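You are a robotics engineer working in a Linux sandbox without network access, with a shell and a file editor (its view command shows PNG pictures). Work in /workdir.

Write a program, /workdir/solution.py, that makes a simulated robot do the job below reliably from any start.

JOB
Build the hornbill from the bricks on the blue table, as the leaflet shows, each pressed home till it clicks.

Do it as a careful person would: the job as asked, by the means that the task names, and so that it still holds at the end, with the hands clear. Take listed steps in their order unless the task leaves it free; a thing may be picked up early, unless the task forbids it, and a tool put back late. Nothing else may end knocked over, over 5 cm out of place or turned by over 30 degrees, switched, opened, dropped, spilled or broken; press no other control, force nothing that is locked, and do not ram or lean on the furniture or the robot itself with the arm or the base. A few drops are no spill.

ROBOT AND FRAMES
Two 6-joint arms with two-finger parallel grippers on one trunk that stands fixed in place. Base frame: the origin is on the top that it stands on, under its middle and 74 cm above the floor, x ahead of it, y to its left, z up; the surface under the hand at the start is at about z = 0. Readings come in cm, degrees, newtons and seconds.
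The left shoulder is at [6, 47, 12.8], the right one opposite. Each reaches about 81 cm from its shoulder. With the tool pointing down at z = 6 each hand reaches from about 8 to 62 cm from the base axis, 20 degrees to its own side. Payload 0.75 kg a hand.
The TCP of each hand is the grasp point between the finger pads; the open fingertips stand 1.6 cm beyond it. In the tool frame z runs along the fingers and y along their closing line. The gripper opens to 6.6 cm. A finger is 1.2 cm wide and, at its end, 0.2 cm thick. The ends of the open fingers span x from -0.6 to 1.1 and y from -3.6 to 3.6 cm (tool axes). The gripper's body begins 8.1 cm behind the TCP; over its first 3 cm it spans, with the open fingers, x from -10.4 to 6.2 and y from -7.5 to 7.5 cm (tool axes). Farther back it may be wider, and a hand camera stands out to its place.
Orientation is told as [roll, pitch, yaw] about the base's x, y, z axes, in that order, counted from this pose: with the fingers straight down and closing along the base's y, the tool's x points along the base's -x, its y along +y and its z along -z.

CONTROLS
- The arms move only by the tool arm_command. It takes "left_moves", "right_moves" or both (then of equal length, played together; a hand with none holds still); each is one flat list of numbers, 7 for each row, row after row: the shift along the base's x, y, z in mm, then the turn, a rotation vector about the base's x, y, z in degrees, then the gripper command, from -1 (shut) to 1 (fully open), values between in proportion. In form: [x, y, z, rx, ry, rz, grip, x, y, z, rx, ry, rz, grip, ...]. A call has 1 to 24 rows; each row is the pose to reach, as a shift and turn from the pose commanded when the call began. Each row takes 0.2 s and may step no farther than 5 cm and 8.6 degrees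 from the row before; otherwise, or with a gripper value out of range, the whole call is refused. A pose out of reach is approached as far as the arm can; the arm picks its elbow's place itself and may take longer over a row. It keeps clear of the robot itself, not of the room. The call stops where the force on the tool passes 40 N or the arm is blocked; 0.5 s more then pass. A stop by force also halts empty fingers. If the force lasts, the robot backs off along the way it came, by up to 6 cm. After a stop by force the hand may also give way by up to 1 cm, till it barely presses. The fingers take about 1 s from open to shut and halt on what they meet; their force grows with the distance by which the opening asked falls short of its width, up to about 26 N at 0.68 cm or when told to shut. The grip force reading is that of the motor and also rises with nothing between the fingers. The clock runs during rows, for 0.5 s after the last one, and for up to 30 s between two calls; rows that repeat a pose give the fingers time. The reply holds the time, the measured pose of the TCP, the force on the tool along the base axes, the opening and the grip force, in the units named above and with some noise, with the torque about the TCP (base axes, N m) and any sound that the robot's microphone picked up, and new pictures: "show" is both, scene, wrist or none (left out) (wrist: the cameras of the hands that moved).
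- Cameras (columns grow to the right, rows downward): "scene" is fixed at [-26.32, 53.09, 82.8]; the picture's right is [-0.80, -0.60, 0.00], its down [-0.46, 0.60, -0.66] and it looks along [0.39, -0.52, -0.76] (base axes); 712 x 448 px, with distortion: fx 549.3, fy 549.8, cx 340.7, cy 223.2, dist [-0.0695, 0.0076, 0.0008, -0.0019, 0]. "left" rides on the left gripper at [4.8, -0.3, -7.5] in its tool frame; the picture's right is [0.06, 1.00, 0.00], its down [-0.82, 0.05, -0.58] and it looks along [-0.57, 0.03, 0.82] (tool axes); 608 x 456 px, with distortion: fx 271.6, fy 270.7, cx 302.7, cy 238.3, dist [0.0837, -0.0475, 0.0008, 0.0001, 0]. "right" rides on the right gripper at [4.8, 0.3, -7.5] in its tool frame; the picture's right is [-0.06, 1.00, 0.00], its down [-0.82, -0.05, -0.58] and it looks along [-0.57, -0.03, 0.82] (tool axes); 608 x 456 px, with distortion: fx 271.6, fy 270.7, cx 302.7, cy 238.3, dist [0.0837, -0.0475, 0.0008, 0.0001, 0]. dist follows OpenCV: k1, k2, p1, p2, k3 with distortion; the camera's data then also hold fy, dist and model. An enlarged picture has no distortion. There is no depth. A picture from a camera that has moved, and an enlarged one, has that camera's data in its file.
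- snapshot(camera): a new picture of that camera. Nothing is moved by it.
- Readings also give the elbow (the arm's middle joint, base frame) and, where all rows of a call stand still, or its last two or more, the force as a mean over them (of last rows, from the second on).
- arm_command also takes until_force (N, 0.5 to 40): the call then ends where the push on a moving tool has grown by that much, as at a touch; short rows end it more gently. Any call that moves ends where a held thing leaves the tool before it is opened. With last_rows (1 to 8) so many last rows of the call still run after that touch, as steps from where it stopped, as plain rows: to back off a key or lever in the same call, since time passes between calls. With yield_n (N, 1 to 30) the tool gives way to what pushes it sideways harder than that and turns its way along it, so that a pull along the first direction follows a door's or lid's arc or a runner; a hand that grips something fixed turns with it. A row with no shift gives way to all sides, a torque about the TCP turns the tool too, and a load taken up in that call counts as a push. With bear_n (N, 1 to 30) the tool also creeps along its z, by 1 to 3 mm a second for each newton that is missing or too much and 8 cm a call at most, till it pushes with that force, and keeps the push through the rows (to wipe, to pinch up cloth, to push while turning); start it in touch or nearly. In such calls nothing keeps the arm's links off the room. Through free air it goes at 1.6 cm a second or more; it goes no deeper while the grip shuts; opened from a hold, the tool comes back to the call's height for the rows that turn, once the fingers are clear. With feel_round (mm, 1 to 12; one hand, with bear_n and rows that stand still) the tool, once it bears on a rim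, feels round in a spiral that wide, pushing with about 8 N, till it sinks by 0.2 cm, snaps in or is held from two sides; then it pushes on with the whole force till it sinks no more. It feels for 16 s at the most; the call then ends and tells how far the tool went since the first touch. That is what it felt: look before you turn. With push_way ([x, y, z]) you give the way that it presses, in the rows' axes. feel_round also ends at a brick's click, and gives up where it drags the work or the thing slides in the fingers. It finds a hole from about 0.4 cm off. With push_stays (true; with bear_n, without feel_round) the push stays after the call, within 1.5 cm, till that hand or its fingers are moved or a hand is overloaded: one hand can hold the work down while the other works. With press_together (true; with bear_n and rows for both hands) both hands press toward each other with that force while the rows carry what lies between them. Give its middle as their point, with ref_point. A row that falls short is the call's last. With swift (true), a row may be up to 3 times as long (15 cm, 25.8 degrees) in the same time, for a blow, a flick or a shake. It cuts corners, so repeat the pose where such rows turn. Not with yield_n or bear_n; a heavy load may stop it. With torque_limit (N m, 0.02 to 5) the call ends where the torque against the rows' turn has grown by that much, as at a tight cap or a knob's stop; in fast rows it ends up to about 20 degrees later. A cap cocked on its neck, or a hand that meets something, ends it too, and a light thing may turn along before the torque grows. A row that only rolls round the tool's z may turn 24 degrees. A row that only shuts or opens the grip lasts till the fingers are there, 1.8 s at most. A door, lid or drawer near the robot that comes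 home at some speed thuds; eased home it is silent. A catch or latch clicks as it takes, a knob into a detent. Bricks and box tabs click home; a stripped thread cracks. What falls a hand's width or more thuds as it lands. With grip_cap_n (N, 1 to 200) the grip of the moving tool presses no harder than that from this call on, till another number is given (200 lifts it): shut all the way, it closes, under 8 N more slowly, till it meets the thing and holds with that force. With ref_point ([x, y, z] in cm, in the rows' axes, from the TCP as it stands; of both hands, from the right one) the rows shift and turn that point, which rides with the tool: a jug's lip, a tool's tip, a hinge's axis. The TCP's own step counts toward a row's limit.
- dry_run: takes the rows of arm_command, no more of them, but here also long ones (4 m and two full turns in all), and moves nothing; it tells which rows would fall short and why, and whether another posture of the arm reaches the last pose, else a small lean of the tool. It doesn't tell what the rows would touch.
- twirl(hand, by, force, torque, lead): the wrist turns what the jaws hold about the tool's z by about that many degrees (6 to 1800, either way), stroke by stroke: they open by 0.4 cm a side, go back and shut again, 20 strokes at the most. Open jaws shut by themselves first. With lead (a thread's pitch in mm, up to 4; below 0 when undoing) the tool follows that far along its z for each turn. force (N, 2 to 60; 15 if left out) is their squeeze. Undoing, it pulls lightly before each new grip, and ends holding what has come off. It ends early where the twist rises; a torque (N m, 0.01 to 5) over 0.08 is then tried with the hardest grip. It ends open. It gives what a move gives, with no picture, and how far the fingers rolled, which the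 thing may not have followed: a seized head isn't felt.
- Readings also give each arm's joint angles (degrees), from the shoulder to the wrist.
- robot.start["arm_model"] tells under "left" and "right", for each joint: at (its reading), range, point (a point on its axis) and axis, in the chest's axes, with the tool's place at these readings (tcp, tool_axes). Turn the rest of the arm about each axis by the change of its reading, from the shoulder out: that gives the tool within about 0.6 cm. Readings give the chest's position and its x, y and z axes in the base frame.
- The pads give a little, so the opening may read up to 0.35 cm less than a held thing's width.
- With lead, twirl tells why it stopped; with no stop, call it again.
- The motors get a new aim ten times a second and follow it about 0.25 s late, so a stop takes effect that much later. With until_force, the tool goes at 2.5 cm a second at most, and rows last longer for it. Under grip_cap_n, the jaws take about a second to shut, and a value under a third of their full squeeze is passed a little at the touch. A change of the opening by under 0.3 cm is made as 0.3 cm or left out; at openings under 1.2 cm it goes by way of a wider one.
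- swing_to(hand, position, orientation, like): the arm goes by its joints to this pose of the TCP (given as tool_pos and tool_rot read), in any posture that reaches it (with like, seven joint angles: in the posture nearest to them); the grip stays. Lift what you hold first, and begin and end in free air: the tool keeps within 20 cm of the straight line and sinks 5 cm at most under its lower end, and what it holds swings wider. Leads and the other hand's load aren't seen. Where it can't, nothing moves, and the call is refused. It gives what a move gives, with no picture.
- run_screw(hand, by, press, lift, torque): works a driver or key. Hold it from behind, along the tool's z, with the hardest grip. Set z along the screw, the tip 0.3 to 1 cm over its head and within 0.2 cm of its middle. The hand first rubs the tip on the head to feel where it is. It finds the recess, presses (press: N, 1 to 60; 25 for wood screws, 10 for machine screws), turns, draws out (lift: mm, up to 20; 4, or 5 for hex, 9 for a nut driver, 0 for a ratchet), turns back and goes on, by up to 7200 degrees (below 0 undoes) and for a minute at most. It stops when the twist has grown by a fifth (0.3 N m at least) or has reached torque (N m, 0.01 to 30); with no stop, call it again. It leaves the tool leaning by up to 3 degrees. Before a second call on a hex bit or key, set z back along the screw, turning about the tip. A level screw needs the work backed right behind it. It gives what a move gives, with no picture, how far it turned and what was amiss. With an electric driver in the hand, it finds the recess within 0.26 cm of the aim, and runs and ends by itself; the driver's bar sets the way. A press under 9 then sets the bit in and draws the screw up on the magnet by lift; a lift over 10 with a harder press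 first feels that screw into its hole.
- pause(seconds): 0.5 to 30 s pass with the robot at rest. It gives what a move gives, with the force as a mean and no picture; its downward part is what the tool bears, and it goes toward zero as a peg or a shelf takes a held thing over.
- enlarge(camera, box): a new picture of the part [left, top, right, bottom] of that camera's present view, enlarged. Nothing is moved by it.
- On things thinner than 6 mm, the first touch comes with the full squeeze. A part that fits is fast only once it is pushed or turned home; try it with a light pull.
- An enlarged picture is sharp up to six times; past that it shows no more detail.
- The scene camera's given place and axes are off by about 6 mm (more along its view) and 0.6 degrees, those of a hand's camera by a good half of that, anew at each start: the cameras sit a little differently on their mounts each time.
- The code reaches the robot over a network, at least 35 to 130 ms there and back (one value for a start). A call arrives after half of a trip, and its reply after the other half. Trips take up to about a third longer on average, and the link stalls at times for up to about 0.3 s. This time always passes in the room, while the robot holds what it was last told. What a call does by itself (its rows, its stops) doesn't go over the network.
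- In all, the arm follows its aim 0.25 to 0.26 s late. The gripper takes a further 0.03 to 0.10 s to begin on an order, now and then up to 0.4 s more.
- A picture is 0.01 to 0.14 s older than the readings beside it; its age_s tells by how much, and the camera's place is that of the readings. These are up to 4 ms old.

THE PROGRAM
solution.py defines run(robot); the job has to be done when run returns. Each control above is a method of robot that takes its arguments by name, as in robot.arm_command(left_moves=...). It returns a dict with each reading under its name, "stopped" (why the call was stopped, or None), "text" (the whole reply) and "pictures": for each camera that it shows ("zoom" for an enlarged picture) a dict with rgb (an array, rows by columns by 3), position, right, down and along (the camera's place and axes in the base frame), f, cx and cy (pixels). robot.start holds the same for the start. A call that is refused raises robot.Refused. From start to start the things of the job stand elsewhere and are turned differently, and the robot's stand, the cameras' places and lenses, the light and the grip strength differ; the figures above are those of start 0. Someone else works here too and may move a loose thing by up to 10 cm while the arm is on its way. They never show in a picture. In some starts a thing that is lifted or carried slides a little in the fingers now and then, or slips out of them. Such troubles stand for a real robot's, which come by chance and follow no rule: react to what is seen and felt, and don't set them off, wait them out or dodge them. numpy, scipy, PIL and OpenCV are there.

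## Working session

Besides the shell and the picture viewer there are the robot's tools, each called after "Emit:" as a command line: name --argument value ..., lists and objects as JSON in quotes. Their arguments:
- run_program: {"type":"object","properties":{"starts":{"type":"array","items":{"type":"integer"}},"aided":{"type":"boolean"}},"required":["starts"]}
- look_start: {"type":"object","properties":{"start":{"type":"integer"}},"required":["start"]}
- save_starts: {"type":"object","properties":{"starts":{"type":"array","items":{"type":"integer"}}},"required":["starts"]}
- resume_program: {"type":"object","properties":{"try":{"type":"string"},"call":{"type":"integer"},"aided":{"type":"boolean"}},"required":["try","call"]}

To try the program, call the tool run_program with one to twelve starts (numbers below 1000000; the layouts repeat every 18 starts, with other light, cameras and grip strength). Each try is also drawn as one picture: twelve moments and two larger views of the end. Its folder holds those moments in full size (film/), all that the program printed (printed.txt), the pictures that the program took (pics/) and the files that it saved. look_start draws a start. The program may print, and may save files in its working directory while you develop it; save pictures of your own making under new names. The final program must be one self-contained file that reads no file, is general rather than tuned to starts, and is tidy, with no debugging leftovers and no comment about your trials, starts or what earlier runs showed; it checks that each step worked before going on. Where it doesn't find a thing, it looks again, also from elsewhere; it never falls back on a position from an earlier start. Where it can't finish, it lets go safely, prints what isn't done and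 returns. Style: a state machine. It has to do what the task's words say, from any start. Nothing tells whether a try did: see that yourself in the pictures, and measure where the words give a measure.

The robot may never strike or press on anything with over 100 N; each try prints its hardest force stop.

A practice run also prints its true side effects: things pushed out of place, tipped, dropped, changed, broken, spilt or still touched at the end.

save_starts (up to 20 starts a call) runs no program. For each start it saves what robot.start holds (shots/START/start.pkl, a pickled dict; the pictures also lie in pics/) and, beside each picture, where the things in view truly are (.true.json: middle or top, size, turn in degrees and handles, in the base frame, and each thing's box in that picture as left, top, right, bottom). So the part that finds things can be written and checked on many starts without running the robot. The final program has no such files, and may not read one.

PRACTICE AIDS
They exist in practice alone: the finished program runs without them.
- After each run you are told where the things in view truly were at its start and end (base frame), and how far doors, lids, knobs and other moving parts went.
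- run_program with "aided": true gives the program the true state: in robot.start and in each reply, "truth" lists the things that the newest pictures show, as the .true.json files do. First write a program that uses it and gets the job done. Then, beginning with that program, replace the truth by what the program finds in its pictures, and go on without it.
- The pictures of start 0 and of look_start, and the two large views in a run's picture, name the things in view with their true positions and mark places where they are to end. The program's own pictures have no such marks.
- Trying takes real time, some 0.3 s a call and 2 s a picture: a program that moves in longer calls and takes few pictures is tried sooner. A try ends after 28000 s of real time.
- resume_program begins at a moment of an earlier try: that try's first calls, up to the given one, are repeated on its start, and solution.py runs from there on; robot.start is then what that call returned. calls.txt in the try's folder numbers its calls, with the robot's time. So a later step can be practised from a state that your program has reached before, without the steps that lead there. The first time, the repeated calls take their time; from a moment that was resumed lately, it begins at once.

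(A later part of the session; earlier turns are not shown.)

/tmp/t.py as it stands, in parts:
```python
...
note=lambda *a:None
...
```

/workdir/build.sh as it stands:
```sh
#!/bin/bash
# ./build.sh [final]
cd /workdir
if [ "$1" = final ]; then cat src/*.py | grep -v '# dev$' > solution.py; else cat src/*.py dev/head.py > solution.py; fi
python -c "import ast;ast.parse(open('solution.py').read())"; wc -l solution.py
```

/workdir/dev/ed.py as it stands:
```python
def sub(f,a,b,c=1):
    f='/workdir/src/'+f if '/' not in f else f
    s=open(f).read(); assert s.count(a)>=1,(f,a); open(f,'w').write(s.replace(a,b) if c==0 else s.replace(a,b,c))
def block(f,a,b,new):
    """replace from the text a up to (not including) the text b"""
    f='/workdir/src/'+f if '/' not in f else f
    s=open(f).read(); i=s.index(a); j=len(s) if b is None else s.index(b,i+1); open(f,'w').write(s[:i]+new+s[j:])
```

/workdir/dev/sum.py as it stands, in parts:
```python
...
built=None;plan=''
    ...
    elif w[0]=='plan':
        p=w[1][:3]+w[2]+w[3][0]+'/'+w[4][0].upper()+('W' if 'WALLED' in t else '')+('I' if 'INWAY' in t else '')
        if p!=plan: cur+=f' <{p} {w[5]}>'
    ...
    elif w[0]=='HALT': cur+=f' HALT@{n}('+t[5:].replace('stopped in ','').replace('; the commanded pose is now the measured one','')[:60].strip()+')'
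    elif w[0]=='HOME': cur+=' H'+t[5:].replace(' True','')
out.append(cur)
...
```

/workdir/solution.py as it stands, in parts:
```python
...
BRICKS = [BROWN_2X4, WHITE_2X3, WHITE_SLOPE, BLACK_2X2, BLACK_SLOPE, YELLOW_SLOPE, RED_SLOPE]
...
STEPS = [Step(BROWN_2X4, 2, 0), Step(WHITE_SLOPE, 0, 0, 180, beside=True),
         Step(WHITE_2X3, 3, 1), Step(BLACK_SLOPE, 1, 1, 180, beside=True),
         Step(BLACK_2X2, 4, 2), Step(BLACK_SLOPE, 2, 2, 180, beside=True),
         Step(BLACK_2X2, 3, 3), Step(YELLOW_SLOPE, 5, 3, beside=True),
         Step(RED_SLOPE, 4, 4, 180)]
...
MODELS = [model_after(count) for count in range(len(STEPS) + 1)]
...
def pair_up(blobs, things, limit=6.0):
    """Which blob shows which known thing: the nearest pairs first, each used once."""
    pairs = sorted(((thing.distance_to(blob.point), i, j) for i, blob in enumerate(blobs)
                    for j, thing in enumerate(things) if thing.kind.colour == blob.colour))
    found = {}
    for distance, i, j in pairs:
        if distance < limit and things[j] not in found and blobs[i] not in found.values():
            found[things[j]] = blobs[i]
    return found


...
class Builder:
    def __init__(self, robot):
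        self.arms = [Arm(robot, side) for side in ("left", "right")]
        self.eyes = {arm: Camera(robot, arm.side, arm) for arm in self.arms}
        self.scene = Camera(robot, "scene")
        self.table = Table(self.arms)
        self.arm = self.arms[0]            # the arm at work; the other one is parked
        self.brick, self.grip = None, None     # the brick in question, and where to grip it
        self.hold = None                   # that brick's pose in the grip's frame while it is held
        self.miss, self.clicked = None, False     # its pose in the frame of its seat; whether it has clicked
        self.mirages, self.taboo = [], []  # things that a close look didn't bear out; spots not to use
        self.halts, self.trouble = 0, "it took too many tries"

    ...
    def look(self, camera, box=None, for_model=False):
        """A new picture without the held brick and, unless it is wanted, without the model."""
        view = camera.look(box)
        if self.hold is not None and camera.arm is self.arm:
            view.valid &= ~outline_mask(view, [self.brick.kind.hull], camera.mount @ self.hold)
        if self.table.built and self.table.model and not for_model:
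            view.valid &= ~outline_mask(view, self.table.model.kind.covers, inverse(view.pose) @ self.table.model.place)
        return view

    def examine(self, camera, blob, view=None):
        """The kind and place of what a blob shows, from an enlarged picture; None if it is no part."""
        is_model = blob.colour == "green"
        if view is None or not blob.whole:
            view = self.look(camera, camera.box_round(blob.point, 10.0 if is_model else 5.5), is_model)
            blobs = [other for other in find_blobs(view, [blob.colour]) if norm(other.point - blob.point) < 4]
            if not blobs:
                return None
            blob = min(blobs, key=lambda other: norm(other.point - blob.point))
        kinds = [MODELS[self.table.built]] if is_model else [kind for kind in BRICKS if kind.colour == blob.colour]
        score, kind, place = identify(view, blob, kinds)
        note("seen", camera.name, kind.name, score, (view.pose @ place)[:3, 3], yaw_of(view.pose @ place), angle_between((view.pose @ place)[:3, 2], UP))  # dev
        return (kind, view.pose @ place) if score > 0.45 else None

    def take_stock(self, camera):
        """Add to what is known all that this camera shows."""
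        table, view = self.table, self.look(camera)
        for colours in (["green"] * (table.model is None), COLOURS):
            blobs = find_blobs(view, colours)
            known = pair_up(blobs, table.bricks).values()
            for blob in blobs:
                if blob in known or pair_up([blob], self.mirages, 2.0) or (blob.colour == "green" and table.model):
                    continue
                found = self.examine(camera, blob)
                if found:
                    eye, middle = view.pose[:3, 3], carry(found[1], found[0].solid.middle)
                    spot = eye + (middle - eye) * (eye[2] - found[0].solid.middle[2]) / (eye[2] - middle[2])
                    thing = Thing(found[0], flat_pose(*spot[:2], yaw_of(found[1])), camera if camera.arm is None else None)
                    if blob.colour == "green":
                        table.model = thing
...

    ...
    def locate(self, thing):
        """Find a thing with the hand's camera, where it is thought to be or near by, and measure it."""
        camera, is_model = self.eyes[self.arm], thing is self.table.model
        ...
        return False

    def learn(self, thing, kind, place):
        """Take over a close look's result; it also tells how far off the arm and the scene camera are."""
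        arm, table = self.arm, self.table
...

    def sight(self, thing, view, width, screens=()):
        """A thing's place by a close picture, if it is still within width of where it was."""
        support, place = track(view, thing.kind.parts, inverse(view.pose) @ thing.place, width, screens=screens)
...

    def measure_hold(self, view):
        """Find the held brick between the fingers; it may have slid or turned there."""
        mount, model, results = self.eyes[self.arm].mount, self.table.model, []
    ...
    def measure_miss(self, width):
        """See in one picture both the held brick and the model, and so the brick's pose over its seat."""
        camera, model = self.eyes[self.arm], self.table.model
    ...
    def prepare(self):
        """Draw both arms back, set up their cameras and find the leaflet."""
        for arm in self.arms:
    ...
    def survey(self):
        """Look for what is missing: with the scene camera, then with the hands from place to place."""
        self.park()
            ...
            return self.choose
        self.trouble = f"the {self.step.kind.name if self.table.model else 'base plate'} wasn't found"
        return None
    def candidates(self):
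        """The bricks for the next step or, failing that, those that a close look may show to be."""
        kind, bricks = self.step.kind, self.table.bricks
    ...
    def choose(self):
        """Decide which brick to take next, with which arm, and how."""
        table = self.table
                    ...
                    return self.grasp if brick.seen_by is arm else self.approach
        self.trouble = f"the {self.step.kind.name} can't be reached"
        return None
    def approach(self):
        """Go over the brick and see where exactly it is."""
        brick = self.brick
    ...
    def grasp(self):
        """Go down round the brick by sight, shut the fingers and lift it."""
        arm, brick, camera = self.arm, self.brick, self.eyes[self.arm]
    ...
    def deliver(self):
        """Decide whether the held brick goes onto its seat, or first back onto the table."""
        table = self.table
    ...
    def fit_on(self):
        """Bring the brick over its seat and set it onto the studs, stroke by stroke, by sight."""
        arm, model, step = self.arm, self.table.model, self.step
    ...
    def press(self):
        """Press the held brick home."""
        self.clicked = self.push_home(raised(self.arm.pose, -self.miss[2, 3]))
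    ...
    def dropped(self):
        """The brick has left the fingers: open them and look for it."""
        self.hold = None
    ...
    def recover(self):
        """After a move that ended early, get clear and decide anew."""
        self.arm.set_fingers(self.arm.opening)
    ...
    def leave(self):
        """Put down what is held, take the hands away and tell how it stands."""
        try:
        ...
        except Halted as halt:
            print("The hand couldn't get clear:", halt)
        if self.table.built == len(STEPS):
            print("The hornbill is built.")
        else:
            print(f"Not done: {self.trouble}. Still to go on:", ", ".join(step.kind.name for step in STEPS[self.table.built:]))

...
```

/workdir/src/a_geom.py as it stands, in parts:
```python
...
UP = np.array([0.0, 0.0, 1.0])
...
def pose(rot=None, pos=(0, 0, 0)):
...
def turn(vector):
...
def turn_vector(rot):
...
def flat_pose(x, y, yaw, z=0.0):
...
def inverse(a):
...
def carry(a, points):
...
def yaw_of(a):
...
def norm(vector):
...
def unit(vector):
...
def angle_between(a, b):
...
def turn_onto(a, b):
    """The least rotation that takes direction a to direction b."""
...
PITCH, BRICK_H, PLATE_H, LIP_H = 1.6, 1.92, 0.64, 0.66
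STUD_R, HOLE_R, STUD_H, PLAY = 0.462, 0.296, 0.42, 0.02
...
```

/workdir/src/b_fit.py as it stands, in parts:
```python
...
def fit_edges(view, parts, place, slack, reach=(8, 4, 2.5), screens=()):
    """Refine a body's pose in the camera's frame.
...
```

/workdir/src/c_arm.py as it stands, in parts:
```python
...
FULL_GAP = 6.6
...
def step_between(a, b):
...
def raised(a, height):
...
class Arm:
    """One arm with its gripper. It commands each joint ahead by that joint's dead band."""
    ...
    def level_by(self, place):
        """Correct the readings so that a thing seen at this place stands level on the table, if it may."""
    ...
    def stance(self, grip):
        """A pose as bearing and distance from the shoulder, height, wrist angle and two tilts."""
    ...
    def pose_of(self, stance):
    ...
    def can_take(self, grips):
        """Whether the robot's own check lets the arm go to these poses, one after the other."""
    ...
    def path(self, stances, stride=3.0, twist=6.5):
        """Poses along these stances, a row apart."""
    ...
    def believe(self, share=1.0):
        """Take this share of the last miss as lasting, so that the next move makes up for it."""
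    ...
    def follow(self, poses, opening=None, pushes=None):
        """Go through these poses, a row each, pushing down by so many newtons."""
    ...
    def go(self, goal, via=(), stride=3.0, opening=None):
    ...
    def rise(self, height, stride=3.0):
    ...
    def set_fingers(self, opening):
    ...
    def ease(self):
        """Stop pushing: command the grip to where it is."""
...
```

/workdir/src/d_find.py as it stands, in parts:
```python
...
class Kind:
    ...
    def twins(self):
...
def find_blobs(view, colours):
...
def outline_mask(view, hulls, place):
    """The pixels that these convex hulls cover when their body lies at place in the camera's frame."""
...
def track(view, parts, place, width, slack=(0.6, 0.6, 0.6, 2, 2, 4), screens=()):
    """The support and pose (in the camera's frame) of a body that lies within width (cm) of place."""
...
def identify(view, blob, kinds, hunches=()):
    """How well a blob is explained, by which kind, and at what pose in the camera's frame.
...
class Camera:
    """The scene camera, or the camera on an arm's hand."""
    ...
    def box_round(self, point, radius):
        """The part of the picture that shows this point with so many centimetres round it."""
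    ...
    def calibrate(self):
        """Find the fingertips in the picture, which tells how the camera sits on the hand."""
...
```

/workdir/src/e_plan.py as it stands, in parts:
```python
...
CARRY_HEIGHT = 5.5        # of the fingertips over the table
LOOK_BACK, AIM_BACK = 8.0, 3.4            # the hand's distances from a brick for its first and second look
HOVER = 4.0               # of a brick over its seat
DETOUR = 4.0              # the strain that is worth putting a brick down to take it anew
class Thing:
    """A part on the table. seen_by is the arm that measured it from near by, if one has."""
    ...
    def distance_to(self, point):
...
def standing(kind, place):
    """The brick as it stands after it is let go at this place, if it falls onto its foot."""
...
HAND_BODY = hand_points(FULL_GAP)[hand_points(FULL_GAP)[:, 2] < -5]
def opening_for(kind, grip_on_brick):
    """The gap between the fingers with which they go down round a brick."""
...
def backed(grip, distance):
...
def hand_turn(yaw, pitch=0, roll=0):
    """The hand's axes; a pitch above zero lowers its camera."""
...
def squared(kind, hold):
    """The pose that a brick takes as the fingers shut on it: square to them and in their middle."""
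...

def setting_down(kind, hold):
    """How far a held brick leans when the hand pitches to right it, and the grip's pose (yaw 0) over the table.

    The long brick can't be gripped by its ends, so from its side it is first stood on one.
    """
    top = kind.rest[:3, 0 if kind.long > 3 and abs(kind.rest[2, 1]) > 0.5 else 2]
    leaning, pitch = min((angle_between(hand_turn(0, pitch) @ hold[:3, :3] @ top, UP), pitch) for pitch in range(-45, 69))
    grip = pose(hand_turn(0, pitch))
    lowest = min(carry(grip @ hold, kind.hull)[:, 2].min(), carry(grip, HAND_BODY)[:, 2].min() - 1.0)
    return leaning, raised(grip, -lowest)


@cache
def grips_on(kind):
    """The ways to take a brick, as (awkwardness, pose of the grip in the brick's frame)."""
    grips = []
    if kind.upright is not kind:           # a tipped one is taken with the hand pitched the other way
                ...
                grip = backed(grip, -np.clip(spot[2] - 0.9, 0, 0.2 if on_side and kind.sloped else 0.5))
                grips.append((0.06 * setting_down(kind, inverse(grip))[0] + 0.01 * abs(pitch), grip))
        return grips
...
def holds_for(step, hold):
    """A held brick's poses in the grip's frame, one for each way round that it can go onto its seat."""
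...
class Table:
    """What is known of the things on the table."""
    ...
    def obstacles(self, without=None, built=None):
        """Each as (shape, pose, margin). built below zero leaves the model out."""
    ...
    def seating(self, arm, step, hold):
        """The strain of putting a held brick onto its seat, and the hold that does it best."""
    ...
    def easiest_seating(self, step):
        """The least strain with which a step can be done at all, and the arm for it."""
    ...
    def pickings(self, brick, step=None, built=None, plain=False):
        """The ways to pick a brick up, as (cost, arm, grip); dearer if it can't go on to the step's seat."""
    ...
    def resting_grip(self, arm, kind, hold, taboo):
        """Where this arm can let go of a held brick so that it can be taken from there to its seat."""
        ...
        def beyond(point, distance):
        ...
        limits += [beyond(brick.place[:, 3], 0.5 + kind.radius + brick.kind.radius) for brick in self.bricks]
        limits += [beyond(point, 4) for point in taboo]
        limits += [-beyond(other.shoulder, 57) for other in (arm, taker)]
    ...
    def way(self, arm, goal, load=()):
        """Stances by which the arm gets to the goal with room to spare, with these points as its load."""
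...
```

```bash
cd /workdir && python - <<'E'
import sys; sys.path.insert(0,'dev')
from ed import *
block('e_plan.py','def setting_down(','@cache','''def setting_down(kind, hold):
    """How awkward it is to set a held brick down as upright as can be, and the grip's pose for it (at yaw 0).

    The long brick can't be gripped by its ends, so from its side it is first stood on one.
    """
    top, options = kind.rest[:3, 0 if kind.long > 3 and abs(kind.rest[2, 1]) > 0.5 else 2], []
    for pitch in range(-45, 69):
        grip = pose(hand_turn(0, pitch))
        leaning = angle_between((grip @ hold)[:3, :3] @ top, UP)
        foot = carry(grip @ hold, kind.hull)[:, 2].min()
        drop = max(0, foot + 1.0 - carry(grip, HAND_BODY)[:, 2].min())
        options.append((0.05 * max(0, leaning - 20) + 0.01 * leaning + 0.25 * drop, raised(grip, drop - foot)))
    return min(options, key=lambda option: option[0])


''')
sub('e_plan.py','0.06 * setting_down(kind, inverse(grip))[0] + 0.01 * abs(pitch)','setting_down(kind, inverse(grip))[0] + 0.005 * abs(pitch)')
E
cat > src/f_job.py <<'E'


# ----------------------------------------------------------------------------
# The job, as a state machine: each state is a method that returns the next one
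# ----------------------------------------------------------------------------

COLOURS = ("brown", "white", "black", "yellow", "red")
STATIONS = [(45, 22, 0), (70, 38, 0), (25, 38, 0), (95, 30, 160), (0, 22, 0), (45, 30, 160), (48, 46, 0), (0, 38, 0)]
STUD_TOP = 0.40           # a brick's height over its seat when it stands on the studs
PUSHES, TAMPS = (10, 15, 20, 25, 29, 32, 35, 38), (12, 20, 27, 33, 38, 50)      # newtons, one after the other
MOST_STATES, MOST_STROKES, MOST_TAMPS = 70, 12, 3                                # for each step


def pair_up(blobs, things, limit=6.0):
    """Which blob shows which known thing: the nearest pairs first, each used once."""
    pairs = sorted(((thing.distance_to(blob.point), i, j) for i, blob in enumerate(blobs)
                    for j, thing in enumerate(things) if thing.kind.colour == blob.colour))
    found = {}
    for distance, i, j in pairs:
        if distance < limit and things[j] not in found and blobs[i] not in found.values():
            found[things[j]] = blobs[i]
    return found


def nearest_twin(kind, place, like):
    return min((place @ twin for twin in kind.twins()), key=lambda twin: norm(turn_vector(inverse(like) @ twin)))


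class Builder:
    def __init__(self, robot):
        self.robot = robot
        self.arms = [Arm(robot, side) for side in ("left", "right")]
        self.eyes = {arm: Camera(robot, arm.side, arm) for arm in self.arms}
        self.scene = Camera(robot, "scene")
        self.table = Table(self.arms)
        self.arm = self.arms[0]            # the arm at work; the other one is parked
        self.brick, self.grip = None, None     # the brick in question, and where to grip it
        self.hold = None                   # that brick's pose in the grip's frame while it is held
        self.miss = None                   # its pose in the frame of its seat
        self.mirages, self.taboo = [], []  # things that a close look didn't bear out; spots not to use again
        self.states, self.tamps = 0, 0     # spent on the present step
        self.surveyed, self.trouble = False, None

    def run(self):
        state = self.prepare
        while state is not None:
            note("state", state.__name__, self.arm.side, self.table.built)  # dev
            self.states += 1
            try:
                state = state()
            except (Halted, self.robot.Refused) as halt:
                note("HALT", halt)  # dev
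                state = self.recover
            if self.hold is not None and self.arm.gap < 1.5:
                state = self.dropped
            if self.states > MOST_STATES:
                state, self.trouble = None, f"the {self.step.kind.name} took too many tries"
        self.leave()

    @property
    def step(self):
        return STEPS[min(self.table.built, len(STEPS) - 1)]

    # -- Moving ---------------------------------------------------------------

    def travel(self, goal, opening=None):
        load = () if self.hold is None else carry(self.hold, self.brick.kind.hull[::3])
        self.arm.go(goal, self.table.way(self.arm, goal, load), opening=opening)

    @staticmethod
    def station(arm, inward, distance, wrist=0, height=28):
        return arm.pose_of((-np.sign(arm.shoulder[1]) * inward, distance, height, wrist, 0, 0))

    def park(self):
        spot = self.station(self.arm, -40, 21)
        if norm(spot[:3, 3] - self.arm.pose[:3, 3]) > 3:
            self.travel(spot)

    def work_with(self, arm):
        if arm is not self.arm:
            self.park()
            self.arm = arm

    def lower(self, grip):
        """Bring the held brick down till the table bears it, let go of it and draw back."""
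        arm, brick, camera = self.arm, self.brick, self.eyes[self.arm]
        self.travel(raised(grip, max(2.5, CARRY_HEIGHT - grip[2, 3])))
        self.measure_hold(camera.look(camera.WORK_BOX))
        grip = raised(grip, setting_down(brick.kind, self.hold)[1][2, 3] - grip[2, 3])
        arm.go(raised(grip, 1.2), stride=1.2)
        arm.believe()
        for depth in (0.3, 0.8, 1.3, 1.8) if brick.kind.upright is brick.kind else (-0.1,):
            arm.follow(arm.path([arm.stance(arm.aim), arm.stance(raised(grip, -depth))], 0.4))
            note("  down", arm.pose[2, 3] - arm.aim[2, 3], arm.force)  # dev
            if arm.pose[2, 3] - arm.aim[2, 3] > 0.3:
                arm.ease()
                break
        self.table.bricks.append(standing(brick.kind, arm.pose @ self.hold))
        opening, self.hold = opening_for(brick.kind, inverse(self.hold)), None
        arm.set_fingers(opening)
        arm.go(raised(backed(arm.pose, 3.5), 1.5), stride=1.2)

    def push_home(self, height, pushes):
        """Push straight down, harder and harder, till the brick that stands so high over its seat clicks."""
        arm, force = self.arm, 0.0
        home = raised(arm.pose, -height)
        for most in pushes:
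            if "click" in arm.heard or (self.hold is not None and norm(arm.force) > 35):
                break
            arm.follow([home] * 3, pushes=list(np.linspace(force, most, 4)[1:]))
            force = most
            note("  push", most, arm.force, arm.pose[2, 3] - home[2, 3], arm.heard)  # dev
            if force >= 15 and arm.pose[2, 3] - home[2, 3] > STUD_TOP - 0.05:
                break
        arm.ease()

    # -- Looking --------------------------------------------------------------

    def look(self, camera, box=None, for_model=False):
        """A new picture without the held brick and, unless it is wanted, without the model."""
        view = camera.look(box)
        if self.hold is not None and camera.arm is self.arm:
            view.valid &= ~outline_mask(view, [self.brick.kind.hull], camera.mount @ self.hold)
        if not for_model:
            self.mask_model(view)
        return view

    def mask_model(self, view):
        model = self.table.model
        if model and model.kind.steps:
            hulls = [step.hull + 0.5 * unit(step.hull - step.hull.mean(0)) for step in model.kind.steps]
            view.valid &= ~outline_mask(view, hulls, inverse(view.pose) @ model.place)

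    def examine(self, camera, blob, view=None):
        """The kind and place of what a blob shows, from an enlarged picture; None if it is no part."""
        is_model, model = blob.colour == "green", self.table.model
        if view is None or not blob.whole:
            view = self.look(camera, camera.box_round(blob.point, 11.0 if is_model else 5.5), is_model)
            blobs = [other for other in find_blobs(view, [blob.colour]) if norm(other.point - blob.point) < 4]
            if not blobs:
                return None
            blob = min(blobs, key=lambda other: norm(other.point - blob.point))
        kinds = [MODELS[self.table.built]] if is_model else [kind for kind in BRICKS if kind.colour == blob.colour]
        found = identify(view, blob, kinds, [(model.kind, inverse(view.pose) @ model.place)] if is_model and model else ())
        if self.surveyed and not is_model and found[0] < 0.74:
            tipped = identify(view, blob, [tipped for kind in kinds for tipped in kind.tipped()])
            found = tipped if tipped[0] > found[0] + 0.03 else found
        score, kind, place = found
        note("seen", camera.name, kind.name, turn_vector(kind.rest), score, (view.pose @ place)[:3, 3], yaw_of(view.pose @ place), angle_between((view.pose @ place)[:3, 2], UP))  # dev
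        return (kind, view.pose @ place) if score > 0.45 else None

    def take_stock(self, camera):
        """Add to what is known all that this camera shows."""
        table, view = self.table, self.look(camera, for_model=True)
        for colours in (["green"] * (table.model is None), COLOURS):
            if colours is COLOURS:
                self.mask_model(view)
            blobs = find_blobs(view, colours)
            known = pair_up(blobs, table.bricks).values()
            for blob in blobs:
                if blob in known or pair_up([blob], self.mirages, 2.0) or (blob.colour == "green" and table.model):
                    continue
                found = self.examine(camera, blob)
                if found:
                    eye, middle = view.pose[:3, 3], carry(found[1], found[0].middle)
                    spot = eye + (middle - eye) * (eye[2] - found[0].middle[2]) / (eye[2] - middle[2])
                    thing = Thing(found[0], flat_pose(*spot[:2], yaw_of(found[1])), camera if camera.arm is None else None)
                    if blob.colour == "green":
                        table.model = thing
                    else:
                        table.bricks.append(thing)

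    def locate(self, thing):
        """Find a thing with the hand's camera, where it is thought to be or near by, and measure it."""
        camera, is_model = self.eyes[self.arm], thing is self.table.model
        for box in (camera.box_round(thing.place[:3, 3], thing.kind.radius + 3.5), None):
            view = self.look(camera, box, is_model)
            blobs = find_blobs(view, [thing.kind.colour])
            pairs = pair_up(blobs, [thing] if is_model else self.table.bricks)
            strange = [blob for blob in blobs if blob not in pairs.values()]
            for blob in [pairs[thing]] if thing in pairs else strange:
                found = self.examine(camera, blob, view if box else None)
                if found:
                    self.learn(thing, *found)
                    return True
        return False

    def learn(self, thing, kind, place):
        """Take over a close look's result; it also tells how far off the arm and the scene camera are."""
        arm, table = self.arm, self.table
        in_grip = inverse(arm.pose) @ nearest_twin(kind, place, thing.place)
        if kind.upright is kind:
            arm.level_by(place)
        place = arm.pose @ in_grip
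        shift = step_between(thing.place, place)
        note("learn", kind.name, shift[[0, 1, 5]], "lean", arm.lean_error, arm.rise_error)  # dev
        if thing.seen_by is self.scene and norm(shift[:2]) < 3.5 and abs(shift[5]) < 8:
            move = pose(pos=(*shift[:2], 0))
            self.scene.first.pose = move @ self.scene.first.pose
            table.leaflet = None if table.leaflet is None else move @ table.leaflet
            for other in table.bricks + [table.model]:
                if other and other.seen_by is self.scene:
                    other.place = move @ other.place
        thing.kind, thing.place, thing.seen_by = kind, place, arm
        if thing is not table.model:
            table.bricks = [other for other in table.bricks if other is thing
                            or other.kind.colour != kind.colour or other.distance_to(place[:3, 3]) > 2.5]

    def sight(self, thing, view, width, screens=()):
        """A thing's place by a close picture, if it is still within width of where it was."""
        support, place = track(view, thing.kind.parts, inverse(view.pose) @ thing.place, width, screens=screens)
        shift = step_between(thing.place, view.pose @ place)
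        note("  sight", support, shift)  # dev
        is_near = norm(shift[:2]) < 1.2 * width and norm(shift[3:]) < 10
        return view.pose @ place if is_near and support > (0.45 if norm(shift[:3]) < 0.3 else 0.55) else None

    def measure_hold(self, view):
        """Find the held brick between the fingers; it may have slid or turned there."""
        mount, model, results = self.eyes[self.arm].mount, self.table.model, []
        screens = [(solid, inverse(view.pose) @ model.place @ seat) for solid, seat in model.kind.parts[1:]]
        for pitch in (0, -15, 15, -30, 30):
            guess = mount @ pose(turn([0, pitch, 0])) @ self.hold
            support, place = track(view, self.brick.kind.parts, guess, 0.9, (0.6, 0.6, 0.6, 5, 5, 5), screens)
            change = step_between(self.hold, inverse(mount) @ place)
            results.append((support - 0.004 * norm(change[3:]), support, inverse(mount) @ place))
            if support > 0.75 or (support > 0.55 and norm(change[:3]) < 0.15 and norm(change[3:]) < 2):
                break
        _, support, hold = max(results, key=lambda result: result[0])
        note("  hold", support, step_between(self.hold, hold), inverse(hold)[:3, 3])  # dev
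        if support > 0.5:
            self.hold = hold
        return support > 0.5

    def measure_miss(self):
        """See in one picture both the held brick and the model, and so the brick's pose over its seat."""
        camera, model, place = self.eyes[self.arm], self.table.model, None
        view = camera.look(camera.WORK_BOX)
        if self.measure_hold(view):
            place = self.sight(model, view, 0.65, [(self.brick.kind.solid, camera.mount @ self.hold)])
        model.place = model.place if place is None else place
        self.miss = inverse(model.place @ self.step.seat) @ self.arm.pose @ self.hold
        note("  MISS", 10 * self.miss[:3, 3], turn_vector(self.miss), "F", self.arm.force, "lag", 10 * step_between(self.arm.aim, self.arm.pose)[:3])  # dev
        return place is not None

    def measure_seat(self):
        """See the brick, which has been let go, on the model; and so its pose over its seat."""
        camera, model, step = self.eyes[self.arm], self.table.model, self.step
        view = camera.look(camera.WORK_BOX)
        whole = self.sight(Thing(MODELS[self.table.built + 1], model.place), view, 0.65)
        if whole is None:
            return False
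        whole = inverse(view.pose) @ whole
        brick, support = fit_edges(view, step.kind.parts, whole @ step.seat, (0.1, 0.1, 0.3, 1, 1, 1), (8, 5, 3, 2),
                                   [(solid, whole @ seat) for solid, seat in model.kind.parts[1:]])
        rest = fit_edges(view, model.kind.parts, whole, (0.2, 0.2, 0.2, 1, 1, 1), (6, 3, 2), [(step.kind.solid, brick)])[0]
        model.place, self.miss = view.pose @ whole, inverse(rest @ step.seat) @ brick
        note("  HOME", support.mean(), 10 * self.miss[:3, 3], turn_vector(self.miss), "click" in self.arm.heard)  # dev
        return support.mean() > 0.5

    def find_leaflet(self, camera):
        view = camera.look()
        if camera is self.scene:           # the first picture fills in what the dark arms hide now
            first, now = (cv2.GaussianBlur(each.rgb.mean(2), (0, 0), 1.5) for each in (camera.first, view))
            view.rgb = np.where((first > 1.6 * now)[..., None], camera.first.rgb, view.rgb)
        score, place = find_leaflet(view)
        note("leaflet", score, place[:2, 3], yaw_of(place))  # dev
        if score > 2.4:
            self.table.leaflet = place

    # -- Deciding -------------------------------------------------------------

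    def is_all_found(self):
        """Whether the model and all bricks are known; after the first survey, those of the next one's colour."""
        colours = [brick.kind.colour for brick in self.table.bricks]
        needed = [step.kind.colour for step in STEPS[self.table.built:]]
        return self.table.model and all(colours.count(colour) >= needed.count(colour)
                                        for colour in (needed[:1] if self.surveyed else needed))

    def candidates(self):
        """The bricks for the next step or, failing that, those that a close look may show to be."""
        kind, bricks = self.step.kind, self.table.bricks
        return [brick for brick in bricks if brick.kind.upright is kind] or \
               [brick for brick in bricks if brick.kind.colour == kind.colour and brick.seen_by not in self.arms]

    def seating_hold(self, kind, hold):
        """The hold with which a brick can go straight onto its seat; None if it is better put down first."""
        if kind is not self.step.kind:
            return None
        strain, twin = self.table.seating(self.arm, self.step, hold)
        return twin if strain < self.table.easiest_seating(self.step)[0] + DETOUR + 0.5 else None

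    # -- The states -----------------------------------------------------------

    def prepare(self):
        """Draw both arms back, set up their cameras and find the leaflet."""
        for arm in self.arms:
            bearing, distance, height, wrist = arm.stance(arm.pose)[:4]
            arm.go(self.station(arm, -40, 21), [np.array([bearing, min(distance, 38), max(height, 24), wrist, 0, 0]),
                                                np.array([bearing, 24, 28, 0, 0, 0])], opening=FULL_GAP)
        for arm in self.arms:
            self.arm = arm
            for inward in (0, 30):
                if self.eyes[arm].calibrate():
                    break
                arm.go(self.station(arm, inward, 24))
            self.park()
        self.find_leaflet(self.scene)
        return self.survey

    def survey(self):
        """Look for what is missing: with the scene camera, then with the hands from place to place."""
        self.park()
        self.take_stock(self.scene)
        arms = sorted(self.arms, key=lambda arm: arm is not self.arm)
        for arm, station in ((arm, station) for half in (STATIONS[:3], STATIONS[3:]) for arm in arms for station in half):
            if self.is_all_found():
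                break
            spot = self.station(arm, *station, height=24)
            if self.table.strain(arm, [spot], FULL_GAP, self.table.obstacles()) < 1:
                self.work_with(arm)
                self.travel(spot, FULL_GAP)
                for camera in (self.scene, self.eyes[arm]):
                    if self.table.leaflet is None:
                        self.find_leaflet(camera)
                    self.take_stock(camera)
        self.surveyed = True
        if self.table.model and (self.candidates() or self.table.built == len(STEPS)):
            return self.choose
        self.trouble = f"the {self.step.kind.name if self.table.model else 'base plate'} wasn't found"
        return None

    def choose(self):
        """Decide which brick to take next, with which arm, and how."""
        table = self.table
        if table.built == len(STEPS):
            return None
        if self.hold is not None:
            return self.deliver
        wanted = self.candidates()
        if not wanted or not table.model:
            table.bricks = [brick for brick in table.bricks if brick.kind.colour != self.step.kind.colour]
            return self.survey

        def least_cost(brick, built):
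            return min([cost for cost, _, _ in table.pickings(brick, built=built)] + [99])

        near = [brick for brick in table.bricks if brick not in wanted and brick.distance_to(table.model.place[:, 3]) < 17]
        walled_in = [brick for brick in near if least_cost(brick, table.built + 1) > max(3, least_cost(brick, table.built) + 2)]
        in_the_way = [brick for brick in table.bricks if brick not in wanted
                      and min(brick.distance_to(other.place[:, 3]) for other in wanted) < 7]
        for bricks in (walled_in, wanted, in_the_way):
            options = [(cost + 0.3 * (arm is not self.arm) + 0.5 * (arm is not brick.seen_by), brick, arm, grip)
                       for brick in bricks
                       for cost, arm, grip in table.pickings(brick, self.step if brick.kind is self.step.kind else None)]
            for cost, brick, arm, grip in sorted(options, key=lambda option: option[0])[:60]:
                self.work_with(arm)
                here, there = arm.stance(arm.pose), arm.stance(grip)
                legs = [here, *(np.r_[end[0], 30, 16, end[3:]] for end in (here, there)), arm.stance(backed(grip, LOOK_BACK)), there]
                if arm.can_take(arm.path(legs, 15, 60)):
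                    note("plan", brick.kind.name, arm.side, cost, there, "WALLED" * (bricks is walled_in), "INWAY" * (bricks is in_the_way), "TIPPED" * (brick.kind.upright is not brick.kind))  # dev
                    self.brick, self.grip = brick, grip
                    if table.model.seen_by is not arm and self.seating_hold(brick.kind, inverse(grip) @ brick.place) is not None:
                        return self.view_model
                    return self.grasp if brick.seen_by is arm else self.approach
        self.trouble = f"the {self.step.kind.name} can't be reached"
        return None

    def view_model(self):
        """Look at the whole model from above, with the hand turned as it will be at the seat."""
        arm, table, model = self.arm, self.table, self.table.model
        hold = self.seating_hold(self.brick.kind, inverse(self.grip) @ self.brick.place)
        over = pose((model.place @ self.step.seat @ inverse(hold))[:3, :3], model.place[:3, 3])
        spots = [(0.3 * abs(ahead - 3) + 0.3 * (16 - height), raised(over, height) @ pose(pos=(ahead, 0, 0)))
                 for ahead in (3, 1.5, 4.5) for height in (16, 14, 12)]
        self.travel(min(spots, key=lambda spot: spot[0] + table.strain(arm, spot[1:], FULL_GAP, table.obstacles()))[1], FULL_GAP)
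        if self.locate(model):
            return self.choose
        table.model = None
        return self.survey

    def approach(self):
        """Go over the brick and see where exactly it is."""
        brick = self.brick
        self.travel(backed(self.grip, LOOK_BACK), opening_for(brick.kind, inverse(brick.place) @ self.grip))
        if self.locate(brick):
            return self.choose
        self.table.bricks.remove(brick)
        if any(mirage.distance_to(brick.place[:, 3]) < 3 for mirage in self.taboo):
            self.mirages.append(brick)
        self.taboo.append(brick)
        return self.survey

    def grasp(self):
        """Go down round the brick by sight, shut the fingers and lift it."""
        arm, brick, camera = self.arm, self.brick, self.eyes[self.arm]
        on_brick = inverse(brick.place) @ self.grip
        self.travel(backed(self.grip, AIM_BACK), opening_for(brick.kind, on_brick))
        for attempt in range(5):
            place = self.sight(brick, camera.look(camera.WORK_BOX), 1.5)
            if place is None:
                brick.seen_by = None
                arm.go(backed(arm.pose, 3))
                return self.choose
            self.learn(brick, brick.kind, place)
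            goal = brick.place @ on_brick
            off = carry(inverse(goal), arm.pose[:3, 3])
            note("  off", off)  # dev
            if attempt == 4 or np.abs(off * (1, 0.5, 1)).max() < 0.16 + 0.03 * attempt:
                break
            if attempt == 0:
                arm.go(goal, [arm.stance(backed(goal, max(-off[2], 0)))] * int(norm(off[:2]) > 0.4), stride=0.7)
            else:
                arm.believe(0.7)
                arm.stroke(goal)
        arm.set_fingers(0)
        hold = squared(brick.kind, inverse(arm.pose) @ brick.place)
        note("  gap", arm.gap)  # dev
        if abs(np.ptp(carry(hold, brick.kind.hull)[:, 1]) - 0.2 - arm.gap) > 0.5:
            arm.set_fingers(opening_for(brick.kind, on_brick))
            arm.go(backed(arm.pose, 4))
            brick.seen_by = None
            return self.choose
        self.hold, arm.heard = hold, ""
        self.table.bricks.remove(brick)
        arm.rise(max(2.5, CARRY_HEIGHT - arm.pose[2, 3]), stride=1.5)
        self.measure_hold(camera.look(camera.WORK_BOX))
        return self.deliver

    def deliver(self):
        """Decide whether the held brick goes onto its seat, or first back onto the table."""
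        hold = self.seating_hold(self.brick.kind, self.hold)
        if hold is None or self.table.model.seen_by is not self.arm:
            return self.put_down
        self.hold = hold
        return self.fit_on

    def put_down(self):
        """Put the held brick down, upright, where it can be taken well."""
        self.taboo.append(self.brick)
        grip = self.table.resting_grip(self.arm, self.brick.kind, self.hold, self.taboo)
        if grip is None:
            self.trouble = f"there is no room to put the {self.brick.kind.name} down"
            return None
        self.taboo.append(Thing(self.brick.kind, grip))
        self.lower(grip)
        return self.choose

    def fit_on(self):
        """Bring the brick over its seat and set it onto the studs, stroke by stroke, by sight."""
        arm, model, step = self.arm, self.table.model, self.step

        def grip_for(along, height):
            return model.place @ step.seat @ pose(pos=(along * step.beside, 0, height)) @ inverse(self.hold)

        if norm(arm.pose[:3, 3] - grip_for(0, 0)[:3, 3]) > 1.5:
            self.travel(grip_for(0.8, HOVER))
        landed = False
        for stroke in range(MOST_STROKES):
            seen = self.measure_miss()
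            aside, height = norm(self.miss[:2, 3]), self.miss[2, 3]
            if "click" in arm.heard or (height < STUD_TOP - 0.035 and aside < 0.15):
                return self.press
            if not seen or not list(holds_for(step, self.hold)):
                break
            if landed and height < STUD_TOP + 0.06 and aside < 0.05:
                return self.press
            if stroke == 0 and height > 2:
                self.learn(model, model.kind, model.place)
            on_neighbour = step.beside and self.miss[0, 3] < 0 and BRICK_H - 0.2 < height < BRICK_H + STUD_TOP + 0.2
            touching = on_neighbour or height < STUD_TOP + 0.06
            share = 0.6 if landed and aside < 0.3 else 1.0
            arm.believe(np.array([share, share, 0 if touching else 1, share, share, share]))
            away = model.place[:3, :3] @ step.seat[:3, 0] * 0.4 * step.beside
            landed = height < 1.6
            if landed:
                arm.stroke(grip_for(0, STUD_TOP + 0.1), away, 0.3)
            else:
                arm.stroke(grip_for(0.5, STUD_TOP + 0.5), away)
        arm.rise(max(0.5, grip_for(0, HOVER)[2, 3] - arm.pose[2, 3]), stride=1.2)
        if not seen:
            model.seen_by = None
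        return self.put_down

    def press(self):
        """Press the held brick home."""
        self.push_home(self.miss[2, 3], PUSHES)
        self.measure_miss()
        if "click" in self.arm.heard or self.miss[2, 3] < STUD_TOP - 0.08:
            return self.release
        return self.fit_on

    def release(self):
        """Let go and draw back; if the model has come up with the brick, first set it down."""
        arm = self.arm
        lifted = (arm.pose @ self.hold @ inverse(self.step.seat))[2, 3]
        if lifted > 0.6:
            arm.rise(-lifted, stride=0.6)
        self.hold = None
        arm.set_fingers(5.0)
        arm.rise(3.2, stride=1.0)
        return self.inspect

    def inspect(self):
        """Check by ear and eye that the brick sits home."""
        table, clicked = self.table, "click" in self.arm.heard
        seen = self.measure_seat()
        if not seen:
            self.arm.rise(3)
            seen = self.measure_seat()
        if not clicked:
            if not seen or norm(self.miss[:2, 3]) > 0.15:
                return self.dropped
            if self.tamps < MOST_TAMPS:
                return self.tamp
            if self.miss[2, 3] > 0.08:
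                self.trouble = f"the {self.step.kind.name} doesn't go home"
                return None
        table.built += 1
        table.model.kind, table.model.seen_by = MODELS[table.built], self.arm if seen else None
        self.states, self.tamps, self.taboo = 0, 0, []
        return self.choose

    def tamp(self):
        """Press the brick home with the tips of the shut fingers."""
        arm, step, self.tamps = self.arm, self.step, self.tamps + 1
        top = carry(self.table.model.place @ step.seat, (step.kind.grip, 0, BRICK_H + STUD_H + max(self.miss[2, 3], 0)))
        goal = pose(turn_onto(arm.pose[:3, 2], -UP) @ arm.pose[:3, :3], top)
        arm.go(raised(goal, 2.5))
        arm.set_fingers(0)
        arm.go(raised(goal, 1.0), stride=0.5)
        arm.believe()
        arm.stroke(goal, depth=0.6)
        try:
            self.push_home(np.clip(self.miss[2, 3], 0, 0.3), TAMPS)
        except Halted:
            arm.ease()
        arm.go(raised(goal, 1.7), stride=1.0)
        arm.set_fingers(5.0)
        return self.inspect

    def dropped(self):
        """The brick has left the fingers: open them and look for it."""
        arm, self.hold = self.arm, None
        arm.set_fingers(FULL_GAP)
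        arm.rise(max(2.0, 15 - arm.pose[2, 3]))
        self.take_stock(self.eyes[arm])
        return self.choose if self.is_all_found() else self.survey

    def recover(self):
        """After a move that ended early, get clear and decide anew."""
        arm = self.arm
        arm.set_fingers(arm.opening)
        if self.hold is not None:
            return self.release if "click" in arm.heard else self.choose
        arm.rise(3)
        if self.brick:
            self.brick.seen_by = None
        return self.choose if self.surveyed else self.prepare

    def leave(self):
        """Put down what is held, take the hands away and tell how it stands."""
        try:
            if self.hold is not None:
                grip = self.table.resting_grip(self.arm, self.brick.kind, self.hold, [])
                self.lower(self.grip if grip is None else grip)
            self.park()
        except (Halted, self.robot.Refused) as halt:
            print("The hand couldn't get clear:", halt)
        if self.table.built == len(STEPS):
            print("The hornbill is built.")
        else:
            print(f"Not done: {self.trouble}. Still to go on:", ", ".join(step.kind.name for step in STEPS[self.table.built:]))


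def run(robot):
    Builder(robot).run()
E
python - <<'E'
import sys; sys.path.insert(0,'/workdir/dev')
from ed import *
sub('e_plan.py','limits += [beyond(point, 4) for point in taboo]','limits += [beyond(thing.place[:, 3], 4) for thing in taboo]')
sub('/workdir/dev/sum.py',"('I' if 'INWAY' in t else '')","('I' if 'INWAY' in t else '')+('T' if 'TIPPED' in t else '')")
sub('/workdir/dev/sum.py',"cur+=' H'+t[5:].replace(' True','')","cur+=' H'+w[1]+'/'+w[4].rstrip(']')+('' if 'True' in t else ' NOCLICK')")
E
./build.sh; python /tmp/t.py | cut -c1-150 | tail -9; grep -n 'covers\|solid.middle\|resting_place' src/*.py
```

```text
1717 solution.py
black 2x2 brick [  0. 180.   0.] h 2.34 open 5.2 costs [4.1 4.1 4.5 4.5 4.9 4.9] tip [-0.17  0.    0.96] lean 4 rel z 3.64 drop 1.9
black 2x2 slope [  0. -90.   0.] h 3.16 open 5.2 costs [0.2 0.2 0.2 0.3 0.3 0.5] tip [ 0.31 -0.    1.19] lean 0 rel z 0.88 drop 0.0
black 2x2 slope [  0.   138.78   0.  ] h 2.58 open 5.2 costs [1.7 2.  2.4 2.5 3.2 3.3] tip [-0.24  0.    0.98] lean 2 rel z 3.64 drop 2.25
black 2x2 slope [90.  0.  0.] h 3.16 open 5.2 costs [0.2 0.2 0.3 0.3 0.3 0.6] tip [-0.    0.74  1.42] lean 0 rel z 0.5 drop 0.0
black 2x2 slope [-90.   0.   0.] h 3.16 open 5.2 costs [0.2 0.2 0.3 0.3 0.3 0.6] tip [-0.   -0.74  1.42] lean 0 rel z 0.5 drop 0.0
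yellow 2x3 slope [  0. -90.   0.] h 4.76 open 5.2 costs [0.2 0.2 0.2 0.3 0.3 0.4] tip [ 0.31 -0.    1.99] lean 0 rel z 0.9 drop 0.0
yellow 2x3 slope [  0.   154.47   0.  ] h 2.65 open 5.2 costs [2.5 2.9 3.1 3.5 3.9 4.2] tip [-0.26  0.    0.99] lean 2 rel z 3.64 drop 1.54
yellow 2x3 slope [90.  0.  0.] h 3.16 open 6.6 costs [0.2 0.2 0.3 0.3 0.3 0.6] tip [-0.    0.74  1.42] lean 0 rel z 0.5 drop 0.0
yellow 2x3 slope [-90.   0.   0.] h 3.16 open 6.6 costs [0.2 0.2 0.3 0.3 0.3 0.6] tip [-0.   -0.74  1.42] lean 0 rel z 0.5 drop 0.0
src/d_find.py:182:    """The yaws, as poses in the camera's frame, at which this kind covers the blob best."""
```

Emit:
run_program --starts '[0,4,7,9]'

```text
start 0: the program ran to its end; ended at 481 s after 405 calls; force stops 0; side effects: none; picture: runs/019_start0/film.png
truly, at the start (base frame, cm): green base plate middle [28.7, -2.1, 0.5], turned -145.0 degrees; brown two-by-four brick middle [38.6, -30.2, 1.2], turned -21.0 degrees; white two-by-two sloped brick middle [1.9, -10.5, 1.2], turned -38.0 degrees; white two-by-three brick middle [12.4, -9.3, 1.2], turned -148.0 degrees; black two-by-two sloped brick middle [9.3, 9.8, 1.2], turned -13.0 degrees; black two-by-two brick middle [2.1, 28.0, 1.2], turned 93.0 degrees; black two-by-two sloped brick middle [20.7, 30.6, 1.2], turned 0.0 degrees; black two-by-two brick middle [22.6, -25.5, 1.2], turned 52.0 degrees; yellow two-by-three sloped brick middle [28.3, 13.9, 1.2], turned -34.0 degrees; red two-by-two sloped brick middle [17.3, 1.5, 1.2], turned -65.0 degrees; leaflet middle [55.6, -4.7, 13.3], turned -90.0 degrees
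truly, at the end (base frame, cm): green base plate middle [28.0, -1.4, 0.5], turned -145.0 degrees; brown two-by-four brick middle [28.0, -1.4, 1.8], turned -145.0 degrees; white two-by-two sloped brick middle [24.1, -4.1, 1.8], turned -145.0 degrees; white two-by-three brick middle [28.6, -0.9, 3.7], turned -145.0 degrees; black two-by-two sloped brick middle [26.7, -2.3, 5.7], turned -145.0 degrees; black two-by-two brick middle [29.3, -0.5, 5.7], turned 125.0 degrees; black two-by-two sloped brick middle [25.4, -3.2, 3.7], turned -145.0 degrees; black two-by-two brick middle [28.0, -1.4, 7.6], turned -145.0 degrees; yellow two-by-three sloped brick middle [31.3, 0.9, 7.6], turned 35.0 degrees; red two-by-two sloped brick middle [29.3, -0.5, 9.5], turned -145.0 degrees
The hornbill is built.
real 517 cpu 39 strokes 43 halts 1

start 4: the program ran to its end; ended at 528 s after 448 calls; force stops 0; side effects: none; picture: runs/019_start4/film.png
truly, at the start (base frame, cm): green base plate middle [22.9, -11.5, 0.5], turned -110.0 degrees; brown two-by-four brick middle [33.6, -15.6, 1.2], turned 72.0 degrees; white two-by-two sloped brick middle [29.8, 1.0, 1.2], turned -139.0 degrees; white two-by-three brick middle [27.7, -40.0, 1.2], turned 31.0 degrees; black two-by-two sloped brick middle [19.0, 11.2, 1.2], turned 5.0 degrees; black two-by-two brick middle [22.1, 2.0, 1.2], turned 145.0 degrees; black two-by-two sloped brick middle [30.4, 12.0, 1.2], turned -51.0 degrees; black two-by-two brick middle [21.6, -33.0, 1.2], turned -25.0 degrees; yellow two-by-three sloped brick middle [5.1, -11.1, 1.2], turned 15.0 degrees; red two-by-two sloped brick middle [8.0, 26.3, 1.2], turned 12.0 degrees; leaflet middle [50.2, -4.7, 13.3], turned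 -90.0 degrees
truly, at the end (base frame, cm): green base plate middle [22.7, -13.7, 0.5], turned -107.0 degrees; brown two-by-four brick middle [22.7, -13.7, 1.8], turned 73.0 degrees; white two-by-two sloped brick middle [21.4, -18.3, 1.8], turned -107.0 degrees; white two-by-three brick middle [23.0, -12.9, 3.7], turned 74.0 degrees; black two-by-two sloped brick middle [21.8, -16.8, 3.7], turned -106.0 degrees; black two-by-two brick middle [23.2, -12.1, 5.7], turned 164.0 degrees; black two-by-two sloped brick middle [22.3, -15.2, 5.8], turned -107.0 degrees; black two-by-two brick middle [22.7, -13.6, 7.6], turned -17.0 degrees; yellow two-by-three sloped brick middle [23.9, -9.8, 7.5], turned 74.0 degrees; red two-by-two sloped brick middle [23.2, -12.0, 9.5], turned -106.0 degrees
The hornbill is built.
real 605 cpu 42 strokes 55 halts 0

start 7: the program ran to its end; ended at 628 s after 473 calls; force stops 1, the hardest at 40 N; side effects: none; picture: runs/019_start7/film.png
truly, at the start (base frame, cm): green base plate middle [17.3, -11.1, 0.5], turned -125.0 degrees; brown two-by-four brick middle [34.5, -17.2, 1.2], turned -148.0 degrees; white two-by-two sloped brick middle [39.4, 5.8, 1.2], turned 105.0 degrees; white two-by-three brick middle [29.3, -5.6, 1.2], turned 16.0 degrees; black two-by-two sloped brick middle [35.4, 29.0, 1.2], turned -127.0 degrees; black two-by-two brick middle [35.7, 11.3, 1.2], turned 169.0 degrees; black two-by-two sloped brick middle [17.9, 2.7, 1.2], turned 85.0 degrees; black two-by-two brick middle [34.7, -26.0, 1.2], turned 156.0 degrees; yellow two-by-three sloped brick middle [3.1, -19.7, 1.2], turned 138.0 degrees; red two-by-two sloped brick middle [32.8, 16.8, 1.2], turned 159.0 degrees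; leaflet middle [61.9, 5.3, 13.3], turned -88.0 degrees
truly, at the end (base frame, cm): green base plate middle [17.1, -12.8, 0.5], turned -124.0 degrees; brown two-by-four brick middle [17.1, -12.8, 1.8], turned -123.0 degrees; white two-by-two sloped brick middle [14.5, -16.8, 1.8], turned -124.0 degrees; white two-by-three brick middle [17.6, -12.1, 3.7], turned 57.0 degrees; black two-by-two sloped brick middle [16.2, -14.1, 5.7], turned -123.0 degrees; black two-by-two brick middle [17.1, -12.8, 7.6], turned -33.0 degrees; black two-by-two sloped brick middle [15.4, -15.5, 3.7], turned -123.0 degrees; black two-by-two brick middle [18.0, -11.5, 5.7], turned 147.0 degrees; yellow two-by-three sloped brick middle [19.3, -9.5, 7.6], turned 57.0 degrees; red two-by-two sloped brick middle [18.0, -11.5, 9.9], turned -123.0 degrees
The hornbill is built.
real 641 cpu 40 strokes 53 halts 1

start 9: the program ran to its end; ended at 499 s after 391 calls; force stops 0; side effects: none; picture: runs/019_start9/film.png
truly, at the start (base frame, cm): green base plate middle [39.3, -6.1, 0.5], turned 123.0 degrees; brown two-by-four brick middle [23.3, -19.8, 1.2], turned 108.0 degrees; white two-by-two sloped brick middle [17.4, -0.4, 1.2], turned -141.0 degrees; white two-by-three brick middle [40.1, -23.0, 1.2], turned 174.0 degrees; black two-by-two sloped brick middle [19.1, 8.4, 1.2], turned -75.0 degrees; black two-by-two brick middle [26.2, 12.7, 1.2], turned 8.0 degrees; black two-by-two sloped brick middle [27.2, -3.1, 1.2], turned -95.0 degrees; black two-by-two brick middle [18.3, -29.1, 1.2], turned -126.0 degrees; yellow two-by-three sloped brick middle [28.8, 2.4, 1.2], turned 178.0 degrees; red two-by-two sloped brick middle [32.6, 25.1, 1.2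], turned 73.0 degrees; leaflet middle [62.2, 6.5, 13.3], turned -92.0 degrees
truly, at the end (base frame, cm): green base plate middle [38.8, -6.7, 0.5], turned 127.0 degrees; brown two-by-four brick middle [38.8, -6.7, 1.8], turned 127.0 degrees; white two-by-two sloped brick middle [41.7, -10.6, 1.8], turned -53.0 degrees; white two-by-three brick middle [38.4, -6.1, 3.7], turned 127.0 degrees; black two-by-two sloped brick middle [39.8, -8.0, 5.7], turned -53.0 degrees; black two-by-two brick middle [38.8, -6.8, 7.6], turned -53.0 degrees; black two-by-two sloped brick middle [40.8, -9.3, 3.7], turned -53.0 degrees; black two-by-two brick middle [37.9, -5.5, 5.7], turned -53.0 degrees; yellow two-by-three sloped brick middle [36.4, -3.6, 7.6], turned 127.0 degrees; red two-by-two sloped brick middle [37.9, -5.5, 9.5], turned -53.0 degrees
The hornbill is built.
real 516 cpu 34 strokes 43 halts 0
```

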